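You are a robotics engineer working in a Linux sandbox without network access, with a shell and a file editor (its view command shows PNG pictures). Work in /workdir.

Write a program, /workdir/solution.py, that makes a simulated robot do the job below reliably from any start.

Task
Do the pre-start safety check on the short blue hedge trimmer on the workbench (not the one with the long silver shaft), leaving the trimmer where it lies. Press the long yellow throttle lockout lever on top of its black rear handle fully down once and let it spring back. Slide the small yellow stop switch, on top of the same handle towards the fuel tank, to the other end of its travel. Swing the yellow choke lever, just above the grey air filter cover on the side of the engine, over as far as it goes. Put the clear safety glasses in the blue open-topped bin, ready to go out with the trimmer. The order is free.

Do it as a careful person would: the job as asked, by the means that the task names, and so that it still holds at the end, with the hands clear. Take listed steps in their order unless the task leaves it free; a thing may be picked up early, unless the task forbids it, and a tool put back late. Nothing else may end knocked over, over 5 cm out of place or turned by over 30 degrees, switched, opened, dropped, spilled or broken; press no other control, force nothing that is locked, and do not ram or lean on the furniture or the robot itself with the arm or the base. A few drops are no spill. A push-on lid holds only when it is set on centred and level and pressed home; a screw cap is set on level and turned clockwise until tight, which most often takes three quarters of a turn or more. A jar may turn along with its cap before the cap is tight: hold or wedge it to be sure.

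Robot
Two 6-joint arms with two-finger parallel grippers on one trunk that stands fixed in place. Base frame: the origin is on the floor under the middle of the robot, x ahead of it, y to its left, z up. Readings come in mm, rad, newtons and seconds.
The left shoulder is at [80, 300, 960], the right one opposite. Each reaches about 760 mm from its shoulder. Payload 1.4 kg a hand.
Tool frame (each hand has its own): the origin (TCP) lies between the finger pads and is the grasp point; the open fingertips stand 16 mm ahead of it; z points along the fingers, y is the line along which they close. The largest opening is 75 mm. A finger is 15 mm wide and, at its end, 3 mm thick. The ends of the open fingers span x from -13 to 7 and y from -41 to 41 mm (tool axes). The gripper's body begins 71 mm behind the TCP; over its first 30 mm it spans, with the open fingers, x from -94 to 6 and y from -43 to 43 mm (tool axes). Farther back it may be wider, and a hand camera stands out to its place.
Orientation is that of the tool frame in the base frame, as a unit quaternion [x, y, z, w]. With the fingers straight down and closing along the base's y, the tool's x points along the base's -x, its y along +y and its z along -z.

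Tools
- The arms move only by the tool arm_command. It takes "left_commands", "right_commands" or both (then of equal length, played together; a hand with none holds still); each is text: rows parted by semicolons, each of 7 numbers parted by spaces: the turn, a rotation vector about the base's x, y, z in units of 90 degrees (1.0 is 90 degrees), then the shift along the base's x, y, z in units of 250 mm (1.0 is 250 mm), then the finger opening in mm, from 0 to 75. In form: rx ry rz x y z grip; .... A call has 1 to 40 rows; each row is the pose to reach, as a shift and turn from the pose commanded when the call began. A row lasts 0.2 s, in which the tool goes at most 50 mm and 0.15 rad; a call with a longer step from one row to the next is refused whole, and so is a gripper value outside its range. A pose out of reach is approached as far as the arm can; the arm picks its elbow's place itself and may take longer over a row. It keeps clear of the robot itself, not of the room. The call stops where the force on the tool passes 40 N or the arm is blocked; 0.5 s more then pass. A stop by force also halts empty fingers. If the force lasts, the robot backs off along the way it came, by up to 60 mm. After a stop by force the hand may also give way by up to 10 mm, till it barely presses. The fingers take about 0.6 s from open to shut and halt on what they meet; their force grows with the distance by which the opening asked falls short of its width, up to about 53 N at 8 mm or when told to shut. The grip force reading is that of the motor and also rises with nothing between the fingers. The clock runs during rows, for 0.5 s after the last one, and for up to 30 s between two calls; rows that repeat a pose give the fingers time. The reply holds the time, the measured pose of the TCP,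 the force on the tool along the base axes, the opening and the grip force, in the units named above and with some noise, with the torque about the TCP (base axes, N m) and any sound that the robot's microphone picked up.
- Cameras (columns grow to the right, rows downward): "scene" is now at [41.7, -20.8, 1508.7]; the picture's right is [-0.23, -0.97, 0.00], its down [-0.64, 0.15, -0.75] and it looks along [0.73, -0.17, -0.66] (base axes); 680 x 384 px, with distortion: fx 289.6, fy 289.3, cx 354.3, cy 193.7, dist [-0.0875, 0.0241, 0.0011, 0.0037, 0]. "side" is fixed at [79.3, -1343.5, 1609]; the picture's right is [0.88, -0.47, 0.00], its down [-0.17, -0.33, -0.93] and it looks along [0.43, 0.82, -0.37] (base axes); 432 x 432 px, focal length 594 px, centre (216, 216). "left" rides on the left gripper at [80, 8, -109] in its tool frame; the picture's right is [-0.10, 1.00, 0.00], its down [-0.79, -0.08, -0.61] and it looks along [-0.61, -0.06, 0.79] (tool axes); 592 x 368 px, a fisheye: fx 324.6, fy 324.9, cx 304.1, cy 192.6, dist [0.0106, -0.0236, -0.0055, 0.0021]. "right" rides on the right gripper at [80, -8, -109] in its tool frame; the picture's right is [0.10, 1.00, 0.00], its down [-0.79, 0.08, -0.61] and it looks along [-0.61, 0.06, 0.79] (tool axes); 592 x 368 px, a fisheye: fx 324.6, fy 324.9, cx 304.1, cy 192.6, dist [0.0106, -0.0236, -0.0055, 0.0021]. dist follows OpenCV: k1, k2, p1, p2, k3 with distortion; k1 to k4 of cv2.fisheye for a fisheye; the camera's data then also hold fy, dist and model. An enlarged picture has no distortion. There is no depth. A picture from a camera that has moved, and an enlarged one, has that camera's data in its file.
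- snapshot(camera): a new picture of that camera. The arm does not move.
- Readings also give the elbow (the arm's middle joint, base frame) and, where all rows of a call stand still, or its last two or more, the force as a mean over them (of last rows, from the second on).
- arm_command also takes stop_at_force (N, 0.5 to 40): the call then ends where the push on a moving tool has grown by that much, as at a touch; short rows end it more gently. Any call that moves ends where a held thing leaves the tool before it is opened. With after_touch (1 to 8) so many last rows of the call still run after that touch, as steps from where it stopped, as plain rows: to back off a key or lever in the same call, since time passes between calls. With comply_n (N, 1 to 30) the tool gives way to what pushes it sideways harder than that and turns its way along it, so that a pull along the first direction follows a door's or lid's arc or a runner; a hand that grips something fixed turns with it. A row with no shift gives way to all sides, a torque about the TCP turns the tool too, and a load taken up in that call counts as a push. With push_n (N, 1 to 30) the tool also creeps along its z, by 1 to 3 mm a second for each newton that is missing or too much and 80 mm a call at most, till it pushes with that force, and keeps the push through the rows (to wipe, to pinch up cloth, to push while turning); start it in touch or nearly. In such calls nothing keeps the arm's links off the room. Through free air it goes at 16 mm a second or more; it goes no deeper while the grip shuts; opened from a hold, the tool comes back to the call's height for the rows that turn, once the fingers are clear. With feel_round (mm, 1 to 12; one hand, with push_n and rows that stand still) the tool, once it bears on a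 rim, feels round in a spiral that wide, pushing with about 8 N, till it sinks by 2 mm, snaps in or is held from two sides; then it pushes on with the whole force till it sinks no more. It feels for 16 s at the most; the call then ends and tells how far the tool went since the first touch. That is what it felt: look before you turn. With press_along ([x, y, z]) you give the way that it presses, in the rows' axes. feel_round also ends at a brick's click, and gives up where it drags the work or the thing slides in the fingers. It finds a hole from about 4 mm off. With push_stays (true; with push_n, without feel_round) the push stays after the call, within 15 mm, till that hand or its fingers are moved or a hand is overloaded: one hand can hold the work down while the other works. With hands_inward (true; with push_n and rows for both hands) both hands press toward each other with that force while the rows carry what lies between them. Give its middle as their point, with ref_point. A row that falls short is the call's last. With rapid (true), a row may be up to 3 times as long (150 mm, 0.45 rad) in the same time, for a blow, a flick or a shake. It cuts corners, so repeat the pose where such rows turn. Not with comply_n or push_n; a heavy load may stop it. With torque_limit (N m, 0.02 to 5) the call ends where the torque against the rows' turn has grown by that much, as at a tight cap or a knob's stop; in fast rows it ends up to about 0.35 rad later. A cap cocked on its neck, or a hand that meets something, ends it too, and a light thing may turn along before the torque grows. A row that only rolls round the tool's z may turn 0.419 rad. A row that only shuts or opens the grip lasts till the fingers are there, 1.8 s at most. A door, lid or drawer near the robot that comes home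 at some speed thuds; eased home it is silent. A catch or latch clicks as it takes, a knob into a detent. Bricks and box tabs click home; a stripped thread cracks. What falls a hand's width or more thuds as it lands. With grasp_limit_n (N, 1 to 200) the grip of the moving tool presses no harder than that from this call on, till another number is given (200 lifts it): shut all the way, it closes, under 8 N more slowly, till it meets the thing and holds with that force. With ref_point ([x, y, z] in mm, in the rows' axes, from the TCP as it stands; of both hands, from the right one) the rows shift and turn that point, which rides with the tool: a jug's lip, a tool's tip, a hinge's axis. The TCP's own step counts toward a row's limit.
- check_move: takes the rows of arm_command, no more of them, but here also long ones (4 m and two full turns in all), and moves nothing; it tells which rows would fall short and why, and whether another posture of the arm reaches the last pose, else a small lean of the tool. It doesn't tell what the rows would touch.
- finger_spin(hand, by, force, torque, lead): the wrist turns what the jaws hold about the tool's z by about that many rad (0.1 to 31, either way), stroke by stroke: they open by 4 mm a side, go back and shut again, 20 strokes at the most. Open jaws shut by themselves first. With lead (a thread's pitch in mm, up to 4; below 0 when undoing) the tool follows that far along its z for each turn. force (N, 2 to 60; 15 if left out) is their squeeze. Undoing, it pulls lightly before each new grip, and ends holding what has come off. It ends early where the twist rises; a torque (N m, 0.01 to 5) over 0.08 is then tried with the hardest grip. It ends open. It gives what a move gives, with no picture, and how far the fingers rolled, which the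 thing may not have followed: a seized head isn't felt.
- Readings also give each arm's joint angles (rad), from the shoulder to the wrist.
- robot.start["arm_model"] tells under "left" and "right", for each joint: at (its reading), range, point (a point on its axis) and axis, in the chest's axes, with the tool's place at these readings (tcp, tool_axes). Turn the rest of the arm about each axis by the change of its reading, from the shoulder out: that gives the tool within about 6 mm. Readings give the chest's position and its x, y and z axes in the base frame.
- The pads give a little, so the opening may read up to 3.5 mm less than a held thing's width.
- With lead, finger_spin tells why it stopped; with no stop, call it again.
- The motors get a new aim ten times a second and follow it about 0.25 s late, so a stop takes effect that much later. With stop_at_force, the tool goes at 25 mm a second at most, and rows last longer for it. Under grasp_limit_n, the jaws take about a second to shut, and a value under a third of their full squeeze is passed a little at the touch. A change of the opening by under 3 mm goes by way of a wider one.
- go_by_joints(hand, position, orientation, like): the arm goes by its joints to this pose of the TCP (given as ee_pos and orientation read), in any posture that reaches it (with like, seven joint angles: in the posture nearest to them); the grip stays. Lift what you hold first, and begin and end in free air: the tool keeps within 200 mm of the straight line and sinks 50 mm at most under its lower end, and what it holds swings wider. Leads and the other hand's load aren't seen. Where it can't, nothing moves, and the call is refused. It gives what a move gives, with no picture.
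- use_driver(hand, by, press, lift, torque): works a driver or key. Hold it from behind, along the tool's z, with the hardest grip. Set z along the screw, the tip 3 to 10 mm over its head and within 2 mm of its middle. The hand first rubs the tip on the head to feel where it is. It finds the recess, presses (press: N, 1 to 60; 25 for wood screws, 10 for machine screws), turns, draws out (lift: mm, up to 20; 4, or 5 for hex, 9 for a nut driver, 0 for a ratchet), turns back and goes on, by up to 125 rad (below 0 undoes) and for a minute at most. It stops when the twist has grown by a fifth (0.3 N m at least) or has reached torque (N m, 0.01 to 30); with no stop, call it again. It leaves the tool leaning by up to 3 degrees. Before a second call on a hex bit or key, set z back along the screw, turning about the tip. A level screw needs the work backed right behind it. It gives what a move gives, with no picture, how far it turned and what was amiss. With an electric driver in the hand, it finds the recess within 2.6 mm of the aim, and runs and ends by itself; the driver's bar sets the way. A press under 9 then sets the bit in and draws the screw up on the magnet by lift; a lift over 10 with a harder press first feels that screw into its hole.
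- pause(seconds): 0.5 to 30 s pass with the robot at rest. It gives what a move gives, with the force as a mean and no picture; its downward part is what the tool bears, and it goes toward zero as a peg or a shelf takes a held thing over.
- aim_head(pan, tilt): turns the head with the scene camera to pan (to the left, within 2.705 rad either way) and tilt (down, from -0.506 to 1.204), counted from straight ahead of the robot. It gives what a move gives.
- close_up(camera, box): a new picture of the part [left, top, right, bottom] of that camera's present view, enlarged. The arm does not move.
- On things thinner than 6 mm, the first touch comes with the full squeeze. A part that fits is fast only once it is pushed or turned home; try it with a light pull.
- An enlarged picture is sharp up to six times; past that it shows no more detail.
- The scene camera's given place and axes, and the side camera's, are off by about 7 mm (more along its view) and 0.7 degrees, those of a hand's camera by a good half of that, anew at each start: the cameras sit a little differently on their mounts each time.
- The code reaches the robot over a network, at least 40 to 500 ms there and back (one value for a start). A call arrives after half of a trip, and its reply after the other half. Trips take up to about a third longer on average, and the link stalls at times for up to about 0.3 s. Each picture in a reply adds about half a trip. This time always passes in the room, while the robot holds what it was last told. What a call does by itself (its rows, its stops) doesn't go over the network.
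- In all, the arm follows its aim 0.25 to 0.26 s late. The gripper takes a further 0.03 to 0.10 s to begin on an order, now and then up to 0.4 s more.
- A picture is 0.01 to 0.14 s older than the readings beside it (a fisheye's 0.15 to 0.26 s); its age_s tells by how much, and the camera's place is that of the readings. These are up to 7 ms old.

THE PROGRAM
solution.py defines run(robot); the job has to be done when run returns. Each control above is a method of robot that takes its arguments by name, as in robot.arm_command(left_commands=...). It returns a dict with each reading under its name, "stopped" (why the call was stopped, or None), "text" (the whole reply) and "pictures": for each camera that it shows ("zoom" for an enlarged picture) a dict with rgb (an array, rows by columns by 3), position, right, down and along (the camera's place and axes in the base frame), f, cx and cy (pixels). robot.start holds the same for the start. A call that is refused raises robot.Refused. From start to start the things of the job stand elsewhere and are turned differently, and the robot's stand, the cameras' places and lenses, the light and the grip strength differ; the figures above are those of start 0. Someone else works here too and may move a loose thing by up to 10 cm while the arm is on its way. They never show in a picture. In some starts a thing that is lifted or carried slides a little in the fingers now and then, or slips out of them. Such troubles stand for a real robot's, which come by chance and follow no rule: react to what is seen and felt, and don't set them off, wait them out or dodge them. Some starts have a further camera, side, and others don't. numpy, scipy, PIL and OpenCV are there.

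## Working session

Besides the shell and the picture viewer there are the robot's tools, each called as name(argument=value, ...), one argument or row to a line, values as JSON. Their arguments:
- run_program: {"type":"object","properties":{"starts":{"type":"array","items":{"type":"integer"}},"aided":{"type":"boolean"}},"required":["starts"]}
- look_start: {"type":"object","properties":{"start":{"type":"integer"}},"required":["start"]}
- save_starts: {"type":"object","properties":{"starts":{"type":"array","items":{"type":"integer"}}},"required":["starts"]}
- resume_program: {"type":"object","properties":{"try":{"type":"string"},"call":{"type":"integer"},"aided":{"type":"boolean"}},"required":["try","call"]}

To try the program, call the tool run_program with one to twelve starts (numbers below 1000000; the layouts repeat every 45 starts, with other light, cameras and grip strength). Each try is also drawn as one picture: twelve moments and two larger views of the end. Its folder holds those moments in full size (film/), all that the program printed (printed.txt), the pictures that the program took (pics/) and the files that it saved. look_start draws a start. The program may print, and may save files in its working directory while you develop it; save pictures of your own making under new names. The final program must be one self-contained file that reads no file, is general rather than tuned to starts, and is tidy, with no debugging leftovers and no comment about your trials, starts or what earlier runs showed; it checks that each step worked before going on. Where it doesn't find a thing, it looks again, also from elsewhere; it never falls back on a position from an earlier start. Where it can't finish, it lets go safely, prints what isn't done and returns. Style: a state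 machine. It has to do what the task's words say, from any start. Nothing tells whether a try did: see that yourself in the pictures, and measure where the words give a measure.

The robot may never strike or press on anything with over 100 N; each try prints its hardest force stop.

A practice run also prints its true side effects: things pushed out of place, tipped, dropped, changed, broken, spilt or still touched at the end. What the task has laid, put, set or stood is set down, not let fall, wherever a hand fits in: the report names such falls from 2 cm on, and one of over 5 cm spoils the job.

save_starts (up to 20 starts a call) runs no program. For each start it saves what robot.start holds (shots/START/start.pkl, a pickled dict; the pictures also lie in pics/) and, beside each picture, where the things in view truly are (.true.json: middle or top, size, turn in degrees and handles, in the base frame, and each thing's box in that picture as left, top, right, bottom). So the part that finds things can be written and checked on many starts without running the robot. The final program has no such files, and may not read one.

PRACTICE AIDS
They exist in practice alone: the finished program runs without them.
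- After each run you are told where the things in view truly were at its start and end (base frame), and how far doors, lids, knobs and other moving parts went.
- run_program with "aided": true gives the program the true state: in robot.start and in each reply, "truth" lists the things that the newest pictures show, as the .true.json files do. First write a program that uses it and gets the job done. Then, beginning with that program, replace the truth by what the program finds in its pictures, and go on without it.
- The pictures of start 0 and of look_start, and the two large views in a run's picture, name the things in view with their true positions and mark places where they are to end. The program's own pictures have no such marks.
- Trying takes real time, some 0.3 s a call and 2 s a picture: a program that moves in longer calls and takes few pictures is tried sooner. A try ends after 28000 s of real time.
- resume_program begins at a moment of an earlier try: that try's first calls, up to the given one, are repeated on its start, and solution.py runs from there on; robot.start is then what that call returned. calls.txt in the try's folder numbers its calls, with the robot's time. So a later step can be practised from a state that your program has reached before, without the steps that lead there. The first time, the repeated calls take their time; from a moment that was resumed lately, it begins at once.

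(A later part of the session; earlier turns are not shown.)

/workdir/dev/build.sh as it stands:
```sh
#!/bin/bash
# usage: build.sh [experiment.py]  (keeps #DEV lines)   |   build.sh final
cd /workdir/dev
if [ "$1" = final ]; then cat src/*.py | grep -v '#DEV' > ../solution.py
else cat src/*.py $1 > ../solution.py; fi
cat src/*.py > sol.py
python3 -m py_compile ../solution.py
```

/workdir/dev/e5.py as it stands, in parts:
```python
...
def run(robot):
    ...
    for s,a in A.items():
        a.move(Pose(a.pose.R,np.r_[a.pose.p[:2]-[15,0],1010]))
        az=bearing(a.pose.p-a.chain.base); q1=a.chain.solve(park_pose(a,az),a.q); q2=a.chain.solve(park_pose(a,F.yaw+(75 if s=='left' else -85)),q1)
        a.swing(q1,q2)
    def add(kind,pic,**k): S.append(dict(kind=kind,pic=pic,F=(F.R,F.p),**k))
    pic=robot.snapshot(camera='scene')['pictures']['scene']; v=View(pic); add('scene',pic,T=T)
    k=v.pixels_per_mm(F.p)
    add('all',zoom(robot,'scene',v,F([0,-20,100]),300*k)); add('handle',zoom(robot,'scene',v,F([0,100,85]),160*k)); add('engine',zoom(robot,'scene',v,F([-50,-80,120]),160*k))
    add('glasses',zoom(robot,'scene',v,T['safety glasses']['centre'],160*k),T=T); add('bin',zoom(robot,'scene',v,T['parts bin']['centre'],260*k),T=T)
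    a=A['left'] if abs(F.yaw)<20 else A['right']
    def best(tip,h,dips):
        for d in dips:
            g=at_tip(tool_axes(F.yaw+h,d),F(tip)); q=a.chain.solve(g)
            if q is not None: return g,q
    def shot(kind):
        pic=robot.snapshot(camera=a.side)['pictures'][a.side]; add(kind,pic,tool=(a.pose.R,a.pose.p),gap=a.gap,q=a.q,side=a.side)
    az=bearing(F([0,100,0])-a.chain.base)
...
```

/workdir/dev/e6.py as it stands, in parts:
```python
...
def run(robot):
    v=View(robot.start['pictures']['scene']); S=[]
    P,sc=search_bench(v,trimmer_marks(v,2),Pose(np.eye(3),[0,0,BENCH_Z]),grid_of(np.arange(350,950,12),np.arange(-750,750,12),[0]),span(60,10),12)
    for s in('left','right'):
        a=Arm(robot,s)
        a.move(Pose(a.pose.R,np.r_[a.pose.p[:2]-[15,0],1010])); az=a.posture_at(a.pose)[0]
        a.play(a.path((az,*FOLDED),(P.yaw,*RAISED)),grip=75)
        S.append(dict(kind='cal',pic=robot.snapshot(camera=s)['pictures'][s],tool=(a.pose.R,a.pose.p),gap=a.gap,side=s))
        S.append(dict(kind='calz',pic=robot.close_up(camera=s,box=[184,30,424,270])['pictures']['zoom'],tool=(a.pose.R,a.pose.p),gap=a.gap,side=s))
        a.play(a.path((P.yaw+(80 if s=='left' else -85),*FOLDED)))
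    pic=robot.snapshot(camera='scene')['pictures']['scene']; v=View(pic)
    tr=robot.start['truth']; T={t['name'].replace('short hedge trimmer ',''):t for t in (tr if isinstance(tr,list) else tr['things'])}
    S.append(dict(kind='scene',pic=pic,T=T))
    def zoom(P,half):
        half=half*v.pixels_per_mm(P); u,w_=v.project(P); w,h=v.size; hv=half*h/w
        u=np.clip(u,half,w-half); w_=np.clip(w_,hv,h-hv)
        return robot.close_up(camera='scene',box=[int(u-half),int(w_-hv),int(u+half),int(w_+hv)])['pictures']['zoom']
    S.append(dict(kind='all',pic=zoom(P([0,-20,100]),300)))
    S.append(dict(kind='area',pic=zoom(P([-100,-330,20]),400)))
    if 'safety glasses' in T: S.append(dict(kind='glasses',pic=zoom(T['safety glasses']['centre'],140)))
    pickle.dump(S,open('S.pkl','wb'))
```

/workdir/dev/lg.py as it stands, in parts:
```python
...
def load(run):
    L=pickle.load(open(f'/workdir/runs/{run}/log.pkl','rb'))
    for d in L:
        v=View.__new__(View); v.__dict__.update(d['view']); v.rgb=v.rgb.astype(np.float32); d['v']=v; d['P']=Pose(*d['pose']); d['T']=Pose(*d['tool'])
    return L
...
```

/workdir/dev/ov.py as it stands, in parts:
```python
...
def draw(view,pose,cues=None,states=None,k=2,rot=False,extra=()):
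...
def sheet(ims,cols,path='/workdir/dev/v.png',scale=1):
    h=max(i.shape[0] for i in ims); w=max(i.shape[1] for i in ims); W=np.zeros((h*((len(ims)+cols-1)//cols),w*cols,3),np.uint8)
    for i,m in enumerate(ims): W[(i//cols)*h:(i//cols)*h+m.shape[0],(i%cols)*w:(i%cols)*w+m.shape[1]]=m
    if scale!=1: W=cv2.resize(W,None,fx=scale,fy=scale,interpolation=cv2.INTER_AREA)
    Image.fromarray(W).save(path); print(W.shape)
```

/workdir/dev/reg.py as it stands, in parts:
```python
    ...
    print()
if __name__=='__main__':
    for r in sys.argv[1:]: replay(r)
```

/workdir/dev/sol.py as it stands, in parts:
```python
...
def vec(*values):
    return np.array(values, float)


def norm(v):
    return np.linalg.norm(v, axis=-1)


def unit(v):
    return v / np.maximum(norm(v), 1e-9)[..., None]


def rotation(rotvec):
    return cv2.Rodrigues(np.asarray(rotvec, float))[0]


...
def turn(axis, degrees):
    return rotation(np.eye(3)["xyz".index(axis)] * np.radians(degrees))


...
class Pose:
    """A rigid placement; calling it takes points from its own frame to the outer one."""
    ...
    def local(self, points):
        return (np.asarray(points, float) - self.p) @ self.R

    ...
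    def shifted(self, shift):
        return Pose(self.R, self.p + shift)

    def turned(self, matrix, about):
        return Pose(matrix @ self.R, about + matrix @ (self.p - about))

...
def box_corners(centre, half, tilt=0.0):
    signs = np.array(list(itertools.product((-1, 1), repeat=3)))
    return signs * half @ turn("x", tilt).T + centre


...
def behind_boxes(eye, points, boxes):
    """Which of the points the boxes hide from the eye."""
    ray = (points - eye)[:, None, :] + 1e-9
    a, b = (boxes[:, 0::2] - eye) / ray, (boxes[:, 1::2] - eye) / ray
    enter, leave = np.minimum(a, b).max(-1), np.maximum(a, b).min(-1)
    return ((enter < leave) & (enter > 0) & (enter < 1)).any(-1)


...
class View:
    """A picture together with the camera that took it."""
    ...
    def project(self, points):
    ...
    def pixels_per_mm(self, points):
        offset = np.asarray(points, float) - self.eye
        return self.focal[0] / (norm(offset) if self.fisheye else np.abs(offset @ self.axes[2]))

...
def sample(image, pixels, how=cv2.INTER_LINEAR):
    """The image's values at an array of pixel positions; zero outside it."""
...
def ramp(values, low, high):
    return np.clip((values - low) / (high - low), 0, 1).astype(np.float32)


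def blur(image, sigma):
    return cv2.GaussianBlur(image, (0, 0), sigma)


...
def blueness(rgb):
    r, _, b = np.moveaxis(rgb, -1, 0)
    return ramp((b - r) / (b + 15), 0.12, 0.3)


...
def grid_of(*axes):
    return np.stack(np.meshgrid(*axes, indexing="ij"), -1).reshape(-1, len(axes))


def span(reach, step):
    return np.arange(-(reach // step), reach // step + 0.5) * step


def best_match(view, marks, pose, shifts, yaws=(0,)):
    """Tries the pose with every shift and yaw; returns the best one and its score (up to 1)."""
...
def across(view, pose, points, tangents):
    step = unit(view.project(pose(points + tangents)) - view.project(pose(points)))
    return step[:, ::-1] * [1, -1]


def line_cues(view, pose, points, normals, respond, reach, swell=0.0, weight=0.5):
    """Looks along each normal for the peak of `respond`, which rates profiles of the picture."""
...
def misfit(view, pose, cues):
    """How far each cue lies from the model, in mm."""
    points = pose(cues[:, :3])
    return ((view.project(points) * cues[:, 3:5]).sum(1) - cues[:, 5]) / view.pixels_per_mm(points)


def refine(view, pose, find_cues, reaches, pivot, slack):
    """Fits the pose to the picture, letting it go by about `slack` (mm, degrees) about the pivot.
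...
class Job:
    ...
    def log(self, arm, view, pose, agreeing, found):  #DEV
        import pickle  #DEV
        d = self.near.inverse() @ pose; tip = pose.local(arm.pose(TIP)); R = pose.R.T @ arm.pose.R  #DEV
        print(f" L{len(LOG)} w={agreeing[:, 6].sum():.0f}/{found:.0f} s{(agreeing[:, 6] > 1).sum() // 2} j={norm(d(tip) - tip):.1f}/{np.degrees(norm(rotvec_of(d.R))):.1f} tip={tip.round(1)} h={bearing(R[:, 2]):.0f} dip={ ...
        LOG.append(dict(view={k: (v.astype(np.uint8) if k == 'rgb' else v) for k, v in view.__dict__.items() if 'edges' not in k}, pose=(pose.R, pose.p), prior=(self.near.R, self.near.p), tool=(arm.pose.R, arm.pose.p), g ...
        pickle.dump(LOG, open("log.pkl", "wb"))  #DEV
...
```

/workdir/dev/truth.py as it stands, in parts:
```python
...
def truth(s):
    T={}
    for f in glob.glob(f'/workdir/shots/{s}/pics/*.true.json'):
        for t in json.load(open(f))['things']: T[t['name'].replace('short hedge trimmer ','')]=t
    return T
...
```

View /workdir/dev/v.png

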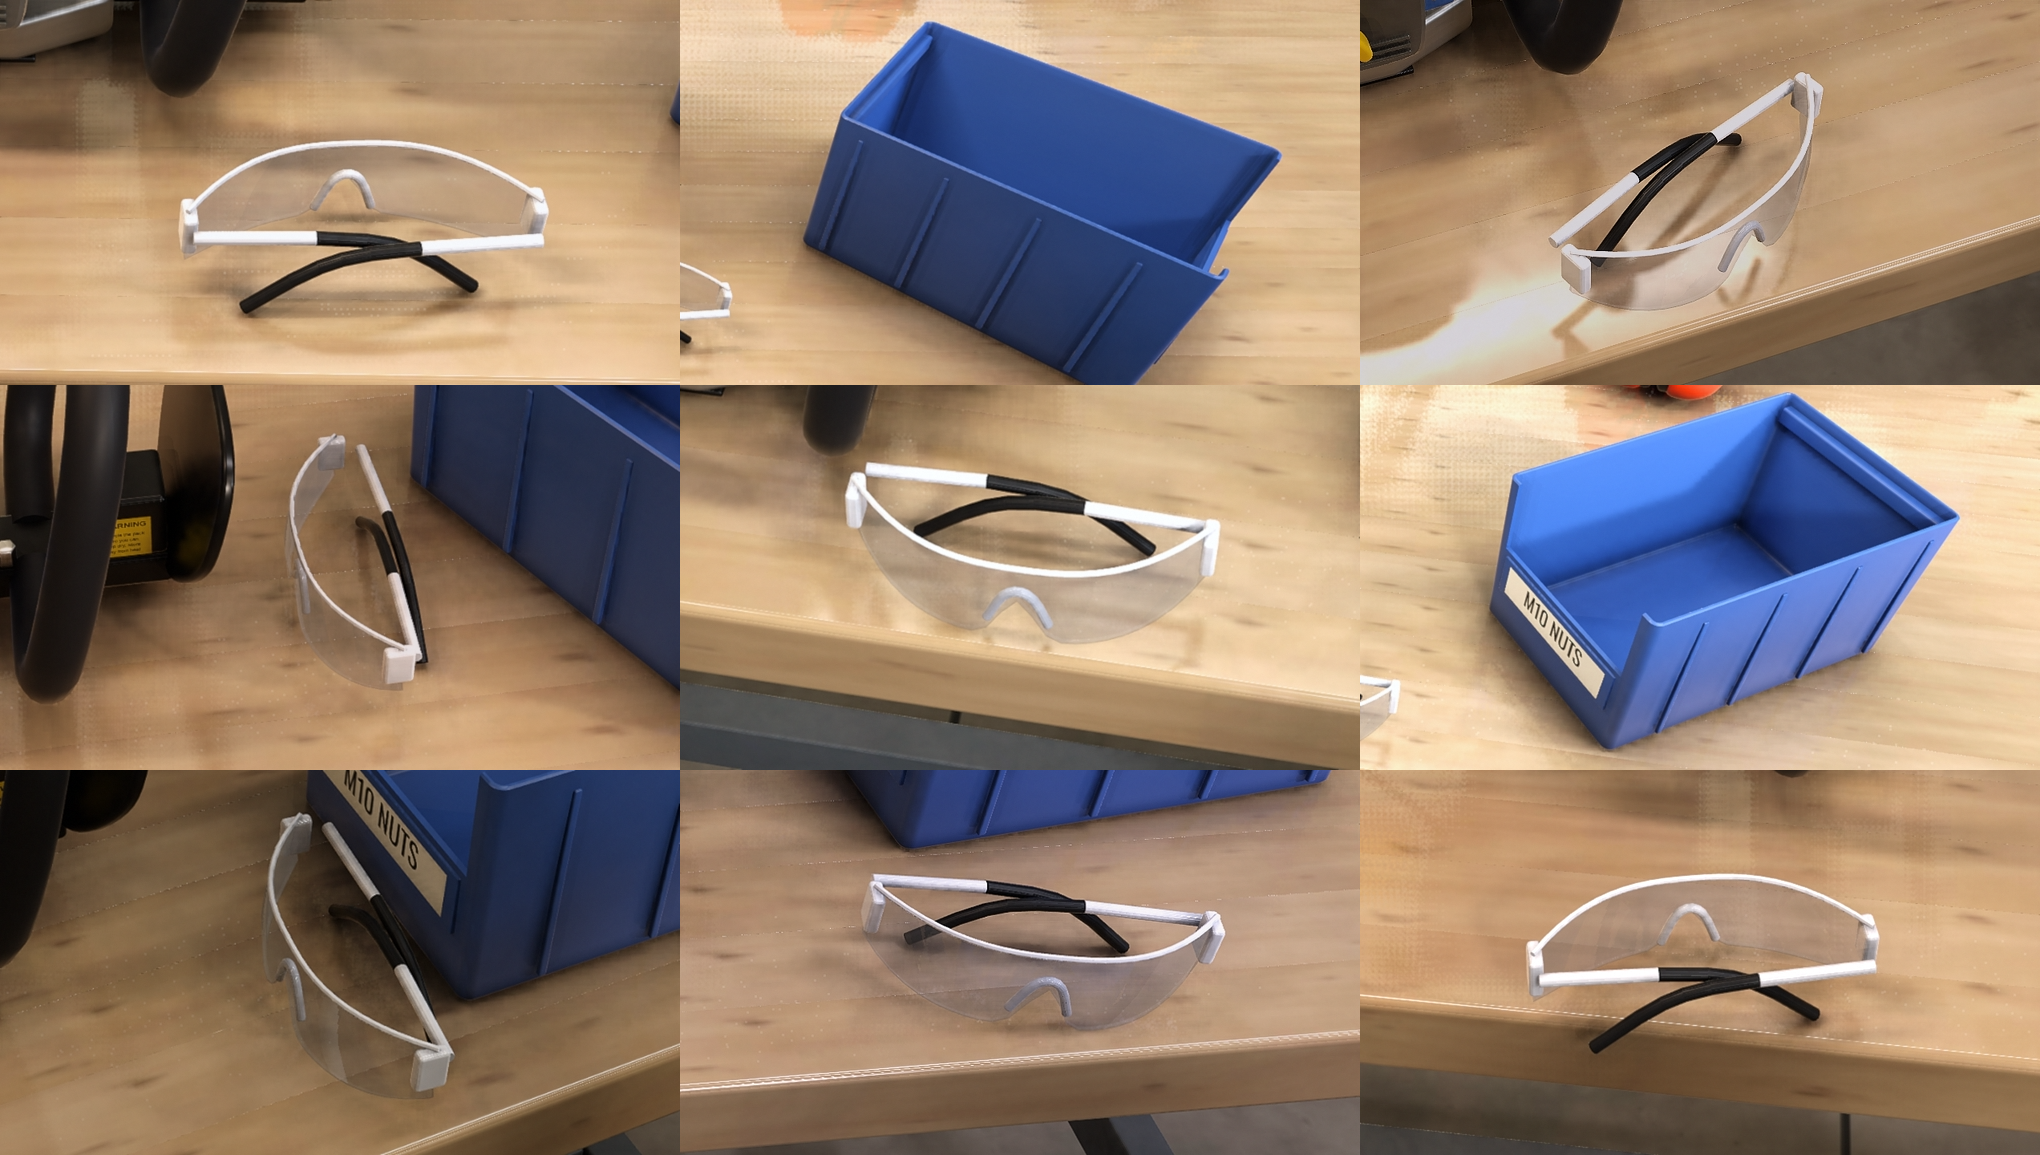

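```bash
cd /workdir/dev && cat > gl0.py <<'E'
from ov import *
import pickle,sys
from scipy.interpolate import CubicSpline
from scipy.optimize import least_squares
def views(kinds):
    out=[]
    for r in ['011_start2','011_start5','011_start40','011_start18','012_start12','012_start31','012_start36','012_start15']:
        S=pickle.load(open(f'../runs/{r}/S.pkl','rb')); import truth as tr; T=tr.truth(int(r.split('start')[1]))
        for s in S:
            if s['kind'] in kinds: out.append((View(s['pic']),T,r))
    return out
def tp(t): return Pose(turn('z',t['yaw']),[*t['centre'][:2],920])
def ridges(v,scale):
    k=cv2.getStructuringElement(cv2.MORPH_ELLIPSE,(2*int(5*scale+1)+1,)*2)
    return [blur(cv2.morphologyEx(np.log(f(v.rgb,-1)+10),op,k),s*scale) for f,op,s in((np.min,cv2.MORPH_TOPHAT,1.0),(np.max,cv2.MORPH_BLACKHAT,1.3))]
M0={'arc':vec([0,-19.5,41.5],[25,-16,41.5],[50,-4.5,41.5],[68,12,41.5]),'nose':vec([0,-17,24],[5,-17,21.5],[9,-17,13],[12,-16,7]),
 'lw':vec([-68,28.6,34],[-20,28,33]),'rw':vec([64,22.5,34],[20,22.5,33]),'lb':vec([-18,28,33],[5,28,33],[28,31,26],[48,40,11]),'rb':vec([18,22.5,33],[-5,22.5,33],[-28,26,26],[-48,34,11])}
def curves(M):
    o={}
    for n,p in M.items():
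        if n in('arc','nose'): p=np.vstack([p[:0:-1]*[-1,1,1],p*np.r_[[[0,1,1]],np.ones((3,3))]])
        N={'arc':27,'nose':9,'lw':9,'rw':9}.get(n,14); t=np.linspace(0,1,len(p)); f=CubicSpline(t,p); u=np.linspace(.02,.98,N); o[n]=(f(u),unit(f(u,1)))
    return o
def cues_of(v,P,M,R,reach):
    out={}
    for n,(p,t) in curves(M).items():
        c=line_cues(v,P,p,across(v,P,p,t),lambda px:sample(R[n[1]=='b'],px)*(3 if n[1]=='b' else 8),reach); out[n]=([np.argmin(norm(p-x[:3])) for x in c],c)
    return out
if __name__=='__main__':
    V=views(['glasses']); Ps=[tp(T['safety glasses']) for v,T,r in V]; Rs=[ridges(v,v.pixels_per_mm(P.p)) for (v,_,_),P in zip(V,Ps)]; M=dict(M0)
    for i,(v,T,r) in enumerate(V):
        cv=curves(M); marks=[(blur(ramp(Rs[i][0],.1,.4),3),np.vstack([cv[n][0] for n in('arc','lw','rw')])),(blur(ramp(Rs[i][1],.2,.8),3),np.vstack([cv[n][0] for n in('lb','rb')]))]
        Ps[i],sc=best_match(v,marks,Ps[i],grid_of(span(30,2),span(30,2),[0])@v.axes); print(r,round(sc,2))
    names=list(M); cut=np.cumsum([M[n].size for n in names]); x0=np.concatenate([M[n].ravel() for n in names]); P0=list(Ps); x=np.r_[x0,np.zeros(6*len(V))]
    def un(x): 
        return {n:a.reshape(-1,3) for n,a in zip(names,np.split(x[:cut[-1]],cut[:-1]))},[P.turned(rotation(np.radians(d[3:])),P([0,0,30])).shifted(d[:3]) for P,d in zip(P0,x[cut[-1]:].reshape(-1,6))]
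    for reach in (7,5,3,2,2):
        M,Ps=un(x); C=[cues_of(v,P,M,R,reach) for (v,_,_),P,R in zip(V,Ps,Rs)]
        def res(x):
            M,Ps=un(x); cv=curves(M); e=[misfit(v,P,np.c_[cv[n][0][i],c[:,3:]]) for (v,_,_),P,cc in zip(V,Ps,C) for n,(i,c) in cc.items() if len(c)]
            pin=np.r_[M['lw'][0]-[-68,28.6,34],M['rw'][0,1:]-[22.5,34],M['arc'][0,1:]-[-19.3,41.7]]*3
            return np.r_[np.concatenate(e)/.6,pin,(x[:cut[-1]]-x0)/6,(x[cut[-1]:].reshape(-1,6)/[8,8,8,.6,.6,.8]).ravel()]
        r=least_squares(res,x,loss='soft_l1',max_nfev=8); x=r.x; print(reach,np.median(np.abs(r.fun[:500]))*.6,len(r.fun))
    M,Ps=un(x)
    for n in M: print(n,M[n].round(1).tolist())
    pickle.dump((M,[(P.R,P.p) for P in Ps]),open('gl.pkl','wb'))
    sheet([draw(v,P,np.vstack([c for _,c in cues_of(v,P,M,R,3).values()]),k=1,extra=[(P(np.vstack([p for p,_ in curves(M).values()])),(255,0,0))])[30:350,130:580] for (v,_,_),P,R in zip(V,Ps,Rs)],4)
E
time python3 gl0.py
```

```text
011_start2 0.66
011_start5 0.72
011_start40 0.69
011_start18 0.65
012_start12 0.6
012_start31 0.69
012_start36 0.67
012_start15 0.15
7 0.17199040319988898 664
5 0.167912315137495 682
3 0.13512567297994682 689
2 0.11237948535576785 685
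2 0.11382827885703177 687
arc [[0.0, -18.9, 41.8], [26.6, -16.1, 41.9], [49.0, -5.4, 42.0], [68.0, 11.9, 42.1]]
nose [[-0.0, -16.4, 26.1], [5.4, -16.2, 23.1], [10.0, -15.9, 13.3], [12.1, -15.5, 7.0]]
lw [[-68.0, 28.6, 34.1], [-20.1, 30.7, 33.4]]
rw [[61.9, 21.9, 33.9], [20.3, 23.2, 33.1]]
lb [[-19.3, 30.7, 31.2], [7.5, 30.3, 26.4], [24.0, 31.3, 20.0], [40.9, 32.2, 6.1]]
rb [[20.8, 22.7, 30.8], [-8.7, 25.6, 27.0], [-26.3, 25.7, 19.1], [-39.5, 25.8, 8.1]]
(640, 1800, 3)
real	0m11.735s
user	0m14.678s
sys	0m0.080s
```

View /workdir/dev/v.png

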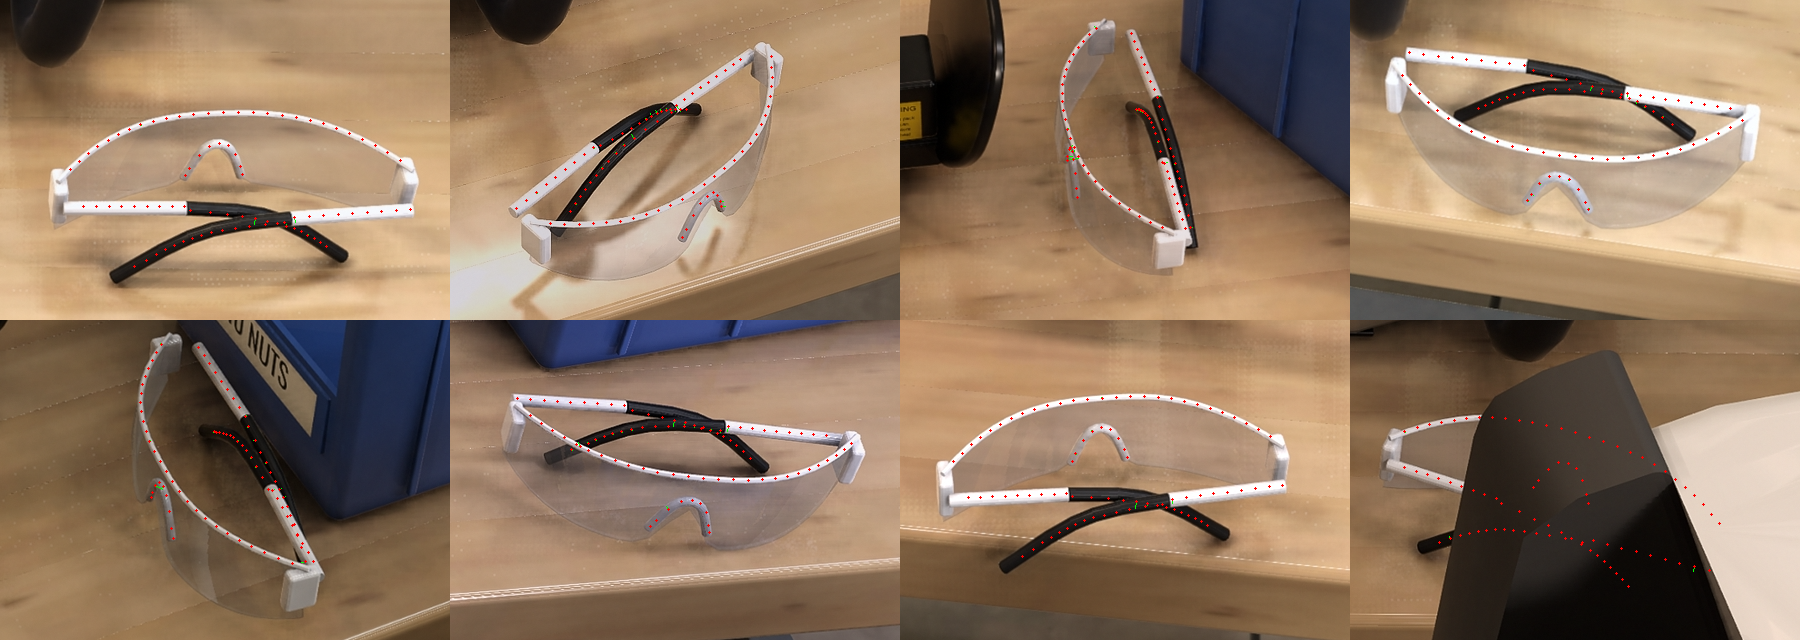

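```bash
cd /workdir/dev && cat > bn0.py <<'E'
from gl0 import *
def edges(p):
    w,y0,y1,H,h,n=p; E=[]
    for s in(-1,1):
        E+=[[[s*w,y0,H],[s*w,y1,H]],[[s*w,y0,0],[s*w,y1,0]],[[s*w,y0,0],[s*w,y0,H]],[[s*w,y1,0],[s*w,y1,H]],[[s*n,y0,h],[s*n,y0,H]]]
    E+=[[[-w,y1,H],[w,y1,H]],[[-w,y1,0],[w,y1,0]],[[-w,y0,0],[w,y0,0]],[[-n,y0,h],[n,y0,h]]]
    return np.array(E,float)
if __name__=='__main__':
    V=views(['bin','area']); ims=[]
    for v,T,r in V[:7]:
        P=tp(T['parts bin']); E=edges([73,-116.5,116.5,125,65,66]); pts=np.vstack([np.linspace(a,b,12) for a,b in E])
        B=blueness(v.rgb); inside=grid_of([-68,68],np.linspace(-110,110,8),[6,119]); 
        def f(Q):
            hull=cv2.convexHull(v.project(Q(E.reshape(-1,3))).astype(np.float32)); m=np.zeros(B.shape,np.uint8); cv2.fillConvexPoly(m,hull.round().astype(np.int32),1); return (m*(2*B-1)).sum()
        P=max((P.shifted(d) for d in grid_of(span(24,2),span(24,2),[0])@v.axes),key=f)
        im=draw(v,P,None,k=2,extra=[(P(pts),(255,0,0))]); c=(v.project(P([0,0,62]))*2).astype(int); s=int(2*170*v.pixels_per_mm(P.p))
        ims.append(cv2.resize(cv2.getRectSubPix(im,(2*s,int(1.5*s)),c.astype(float).tolist()),(660,495)))
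    sheet(ims[:6],3)
E
python3 bn0.py
```

```text
(990, 1980, 3)
```

View /workdir/dev/v.png

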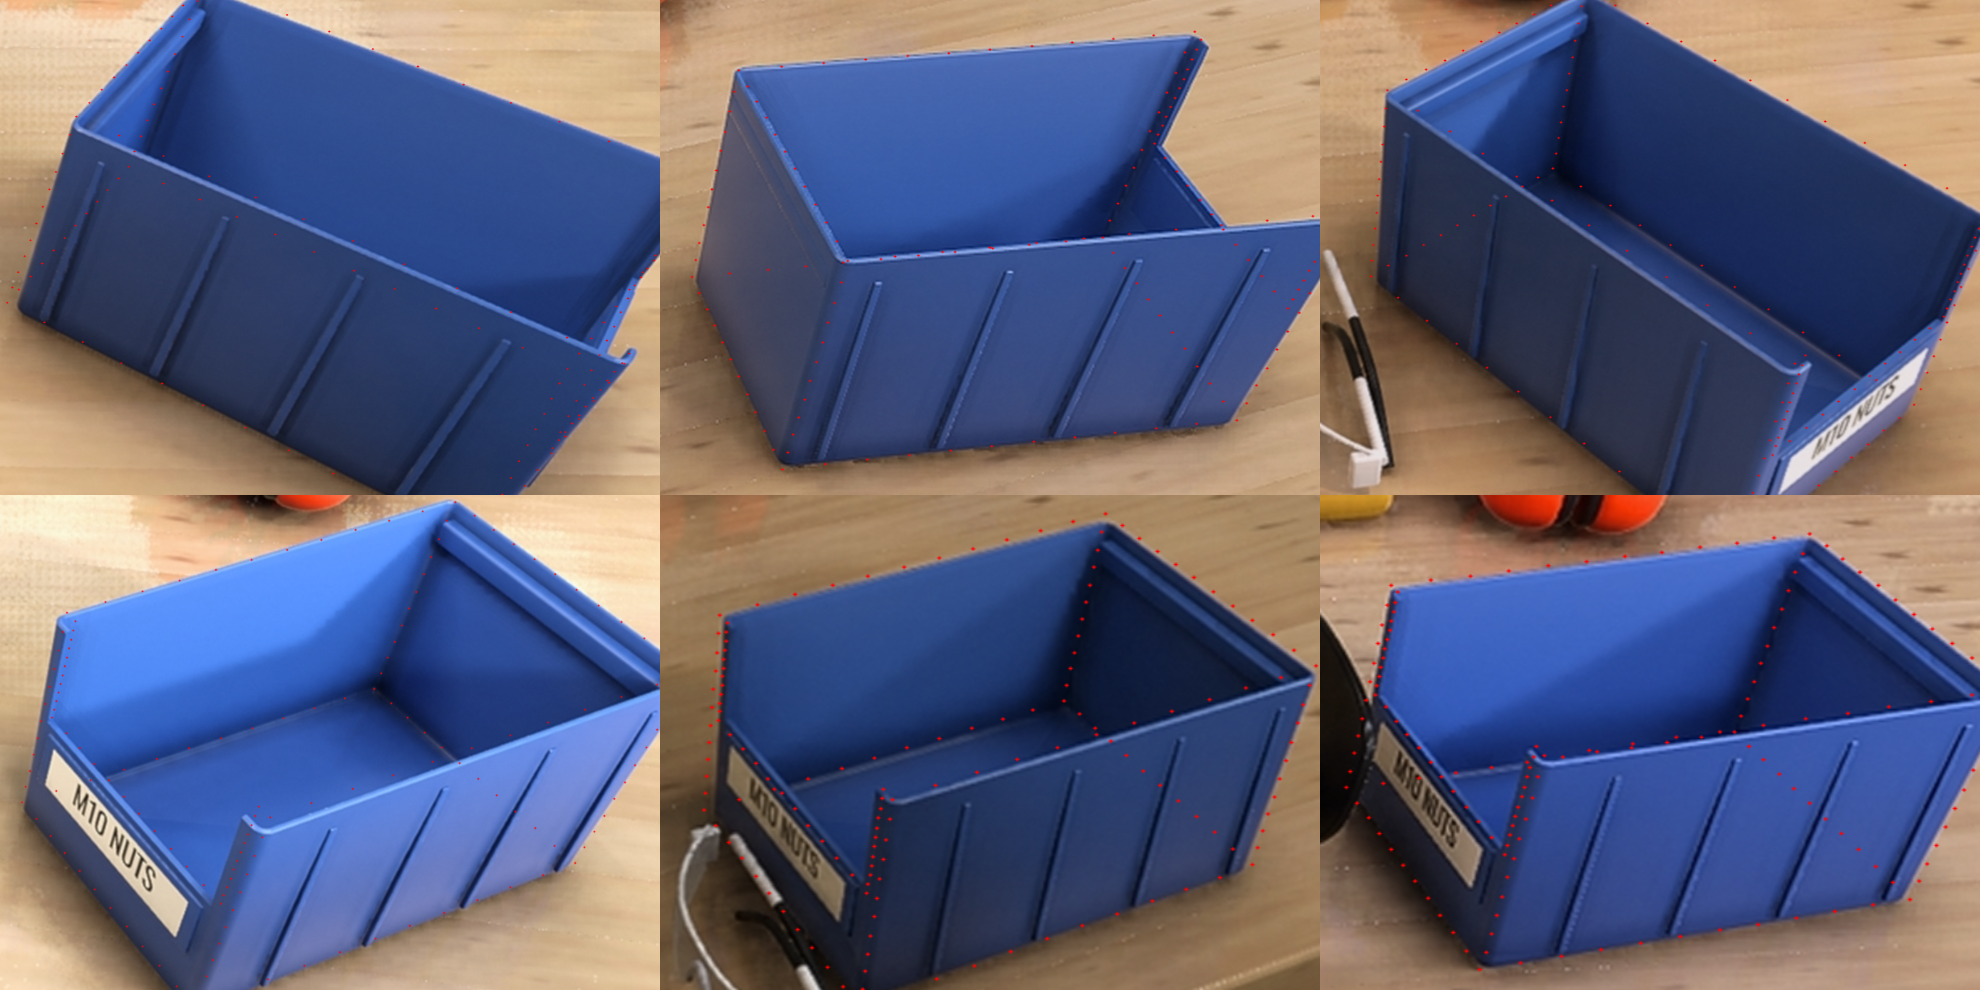

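```bash
cd /workdir/dev && cat > src/25_things.py <<'E'


# ---------------------------------------------------------------- the glasses
#
# Their frame: origin on the bench under the middle of the folded glasses, x along them, y towards
# the temples.

def curve(count, *knots):
    """Points along a smooth curve through the knots, each followed by its tangent."""
    spline, along = CubicSpline(np.linspace(0, 1, len(knots)), knots), np.linspace(0.02, 0.98, count)
    return np.c_[spline(along), unit(spline(along, 1))]


def mirrored(*knots):
    return np.vstack([vec(*knots[:0:-1]) * [-1, 1, 1], knots])


BROW = curve(27, *mirrored([0, -18.9, 41.8], [26.6, -16.1, 41.9], [49, -5.4, 42], [68, 11.9, 42.1]))
NOSE = curve(7, *mirrored([0, -16.4, 26.1], [5.4, -16.2, 23.1], [10, -15.9, 13.3], [12.1, -15.5, 7]))
TEMPLES = np.vstack([curve(8, [-66, 28.7, 34.1], [-22, 30.6, 33.4]), curve(7, [62, 21.9, 33.9], [22, 23.2, 33.1])])
TEMPLE_ENDS = np.vstack([curve(12, [-19, 30.7, 33], [2, 30.8, 29.5], [24, 31.3, 20], [41, 32.2, 6.1]),
                         curve(12, [19, 23.2, 33], [-2, 24.5, 29.5], [-24, 25.7, 20.3], [-41, 25.8, 6.8])])
WHITE_PARTS = np.vstack([BROW, NOSE, TEMPLES])
LENS_FOOT = np.c_[BROW[::2, :2], np.interp(np.abs(BROW[::2, 0]), [0, 15, 35, 55, 68], [20, 2, 0, 6, 20])]
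GLASSES = np.vstack([BROW[::2, :3], LENS_FOOT, TEMPLES[::2, :3], TEMPLE_ENDS[1::2, :3],
                     box_corners([0, 16, 31], [71, 5, 10])])
GLASSES_MIDDLE = vec(0, 3, 25)


def ridges(view, scale):
    """How much each pixel looks like a thin white line and like a thin black one."""
    disc = cv2.getStructuringElement(cv2.MORPH_ELLIPSE, (2 * int(5 * scale + 1) + 1,) * 2)
    white = cv2.morphologyEx(np.log(view.rgb.min(-1) + 10), cv2.MORPH_TOPHAT, disc)
    black = cv2.morphologyEx(np.log(view.rgb.max(-1) + 10), cv2.MORPH_BLACKHAT, disc)
    return 8 * blur(white, scale), 3 * blur(black, 1.3 * scale)


def glasses_marks(images, softness):
    white, black = (blur(cv2.dilate(ramp(image, 0.6, 2), np.ones((int(2 * softness) | 1,) * 2)), softness / 2)
                    for image in images)
    return [(white, BROW[1::3, :3]), (white, TEMPLES[::2, :3]), (black, TEMPLE_ENDS[1::2, :3])]


def glasses_cues(images):
    def find(view, pose, reach):
        return np.vstack([line_cues(view, pose, parts[:, :3], across(view, pose, parts[:, :3], parts[:, 3:]),
                                    functools.partial(sample, image), reach, weight=1)
                          for image, parts in zip(images, (WHITE_PARTS, TEMPLE_ENDS))])
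    return find


# ---------------------------------------------------------------- the bin
#
# Its frame: origin on the bench under its middle, y away from its low end.

def bin_edges(x, front, back, top, low, corner):
    """Points along the bin's outer edges: place, tangent and the radius of the rounding there."""
    a, b, c = x - corner, front + corner, back - corner
    edges = [([-a, back, z], [a, back, z], 0) for z in (0, top)] + [([-a, front, z], [a, front, z], 0) for z in (0, low)]
    for side in (-1, 1):
        edges += [([side * x, b, z], [side * x, c, z], 0) for z in (0, top)]
        edges += [([side * a, y, 0], [side * a, y, top], corner) for y in (b, c)]
    return vec(*[[*point, *unit(np.subtract(end, start)), radius] for start, end, radius in edges
                 for point in np.linspace(start, end, 12)[1:-1]])


BIN_EDGES = bin_edges(72, -115, 115, 125, 65, 6)
BIN_FLOOR = 3.0
BIN_WALLS = vec([-73, -69, -115, 115, 0, 125], [69, 73, -115, 115, 0, 125], [-73, 73, 111, 115, 0, 125],
                [-73, 73, -116, -111, 0, 66], [-73, -62, -115, -111, 0, 125], [62, 73, -115, -111, 0, 125],
                [-73, 73, 104, 115, 98, 118])
BIN_BOXES = np.vstack([BIN_WALLS, [-73, 73, -115, 115, -20, BIN_FLOOR]])
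BIN_BLOCK = vec([-75, 75, -117, 117, 0, 125])


def bin_outline(view, pose, edges=None):
    """The points of the bin's edges that show against the room, and their outward directions there."""
    edges = BIN_EDGES if edges is None else edges
    eye, boxes = pose.local(view.eye), np.vstack([BIN_WALLS, [-73, 73, -115, 115, 0, BIN_FLOOR]])
    points, aside = edges[:, :3], unit(np.cross(edges[:, 3:6], edges[:, :3] - eye))
    left, right = (behind_boxes(eye, eye + 2 * (points + side * aside * (edges[:, 6:] + 6) - eye), boxes)
                   for side in (-1, 1))
    outward = aside * np.where(left, 1, -1)[:, None]
    return (points + outward * edges[:, 6:])[left != right], outward[left != right]


def bin_cues(view, pose, reach):
    points, outward = bin_outline(view, pose)
    normals = unit(view.project(pose(points + outward)) - view.project(pose(points)))
    return line_cues(view, pose, points, normals, view.blue_edges, reach, weight=1)
E
sed -i 's/from scipy.optimize import least_squares/from scipy.interpolate import CubicSpline/' src/10_geom.py && ./build.sh e7.py && cat > bn1.py <<'E'
from gl0 import *
import sol
V=views(['bin','area'])[:7]; Ps=[]
for v,T,r in V:
    P=tp(T['parts bin']); 
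    for _ in range(2): P,c=refine(v,P,bin_cues,(25,12,6,3),P([0,0,60]),(15,1))
    Ps.append(P); print(r,len(c),len(bin_outline(v,P)[0]),(P.p-tp(T['parts bin']).p).round(1))
p0=vec(72,-115,115,125,65,6); x=np.r_[p0,np.zeros(6*len(V))]
def un(x): return x[:6],[P.turned(rotation(np.radians(d[3:])),P([0,0,60])).shifted(d[:3]) for P,d in zip(Ps,x[6:].reshape(-1,6))]
for it in range(3):
    p,Q=un(x); C=[]
    for (v,_,_),P in zip(V,Q):
        E=bin_edges(*p); pts,out=bin_outline(v,P,E); n=unit(v.project(P(pts+out))-v.project(P(pts))); c=line_cues(v,P,pts,n,v.blue_edges,4)
        j=[np.argmin(norm(pts-a[:3])) for a in c]; i=[np.argmin(norm(E[:,:3]+out[k]*E[:,6:]-pts[k])) for k in j]; C.append((i,out[j],c))
    def res(x):
        p,Q=un(x); E=bin_edges(*p)
        e=[misfit(v,P,np.c_[E[i,:3]+o*E[i,6:],c[:,3:]]) for (v,_,_),P,(i,o,c) in zip(V,Q,C)]
        return np.r_[np.concatenate(e)/.5,(p[3]-125)*20,(p[1]+p[2])*20,(p-p0)/5,(x[6:].reshape(-1,6)/[15,15,15,1,1,1]).ravel()]
    r=least_squares(res,x,loss='soft_l1'); x=r.x; print(x[:6].round(1),np.median(np.abs(r.fun[:250]))*.5,np.percentile(np.abs(r.fun[:250]),90)*.5)
for (v,T,r),P in zip(V,un(x)[1]): print(r,((P.p-tp(T['parts bin']).p)@v.axes.T).round(1))
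E
python3 bn1.py
```

```text
011_start2 51 68 [-13.7  -0.3   7.4]
011_start5 43 63 [-12.7  -7.5   0.2]
011_start40 45 61 [1.  4.  8.5]
011_start18 46 60 [-1.  -1.9 17. ]
012_start12 39 60 [ 3.4  3.4 -3.3]
012_start31 41 60 [  0.9 -11.2   2.4]
012_start36 49 60 [1.6 2.1 7.1]
[  75.2 -119.1  119.1  125.    65.5    6.4] 0.20121787683366565 1.3559151217323047
[  75.  -119.   119.   125.    65.4    6. ] 0.2071362099173311 1.2031596988777344
[  74.8 -118.9  118.9  125.    65.3    5.9] 0.20668169890808 1.2465376549932916
011_start2 [12.5  2.7  7.5]
011_start5 [18.4  2.2 13.9]
011_start40 [ 2.1 -6.  14.1]
011_start18 [  9.3 -12.3   4.5]
012_start12 [ 1.2  3.1 23.8]
012_start31 [20.5 -5.1 21.6]
012_start36 [ 8.3 -6.4 16.4]
```

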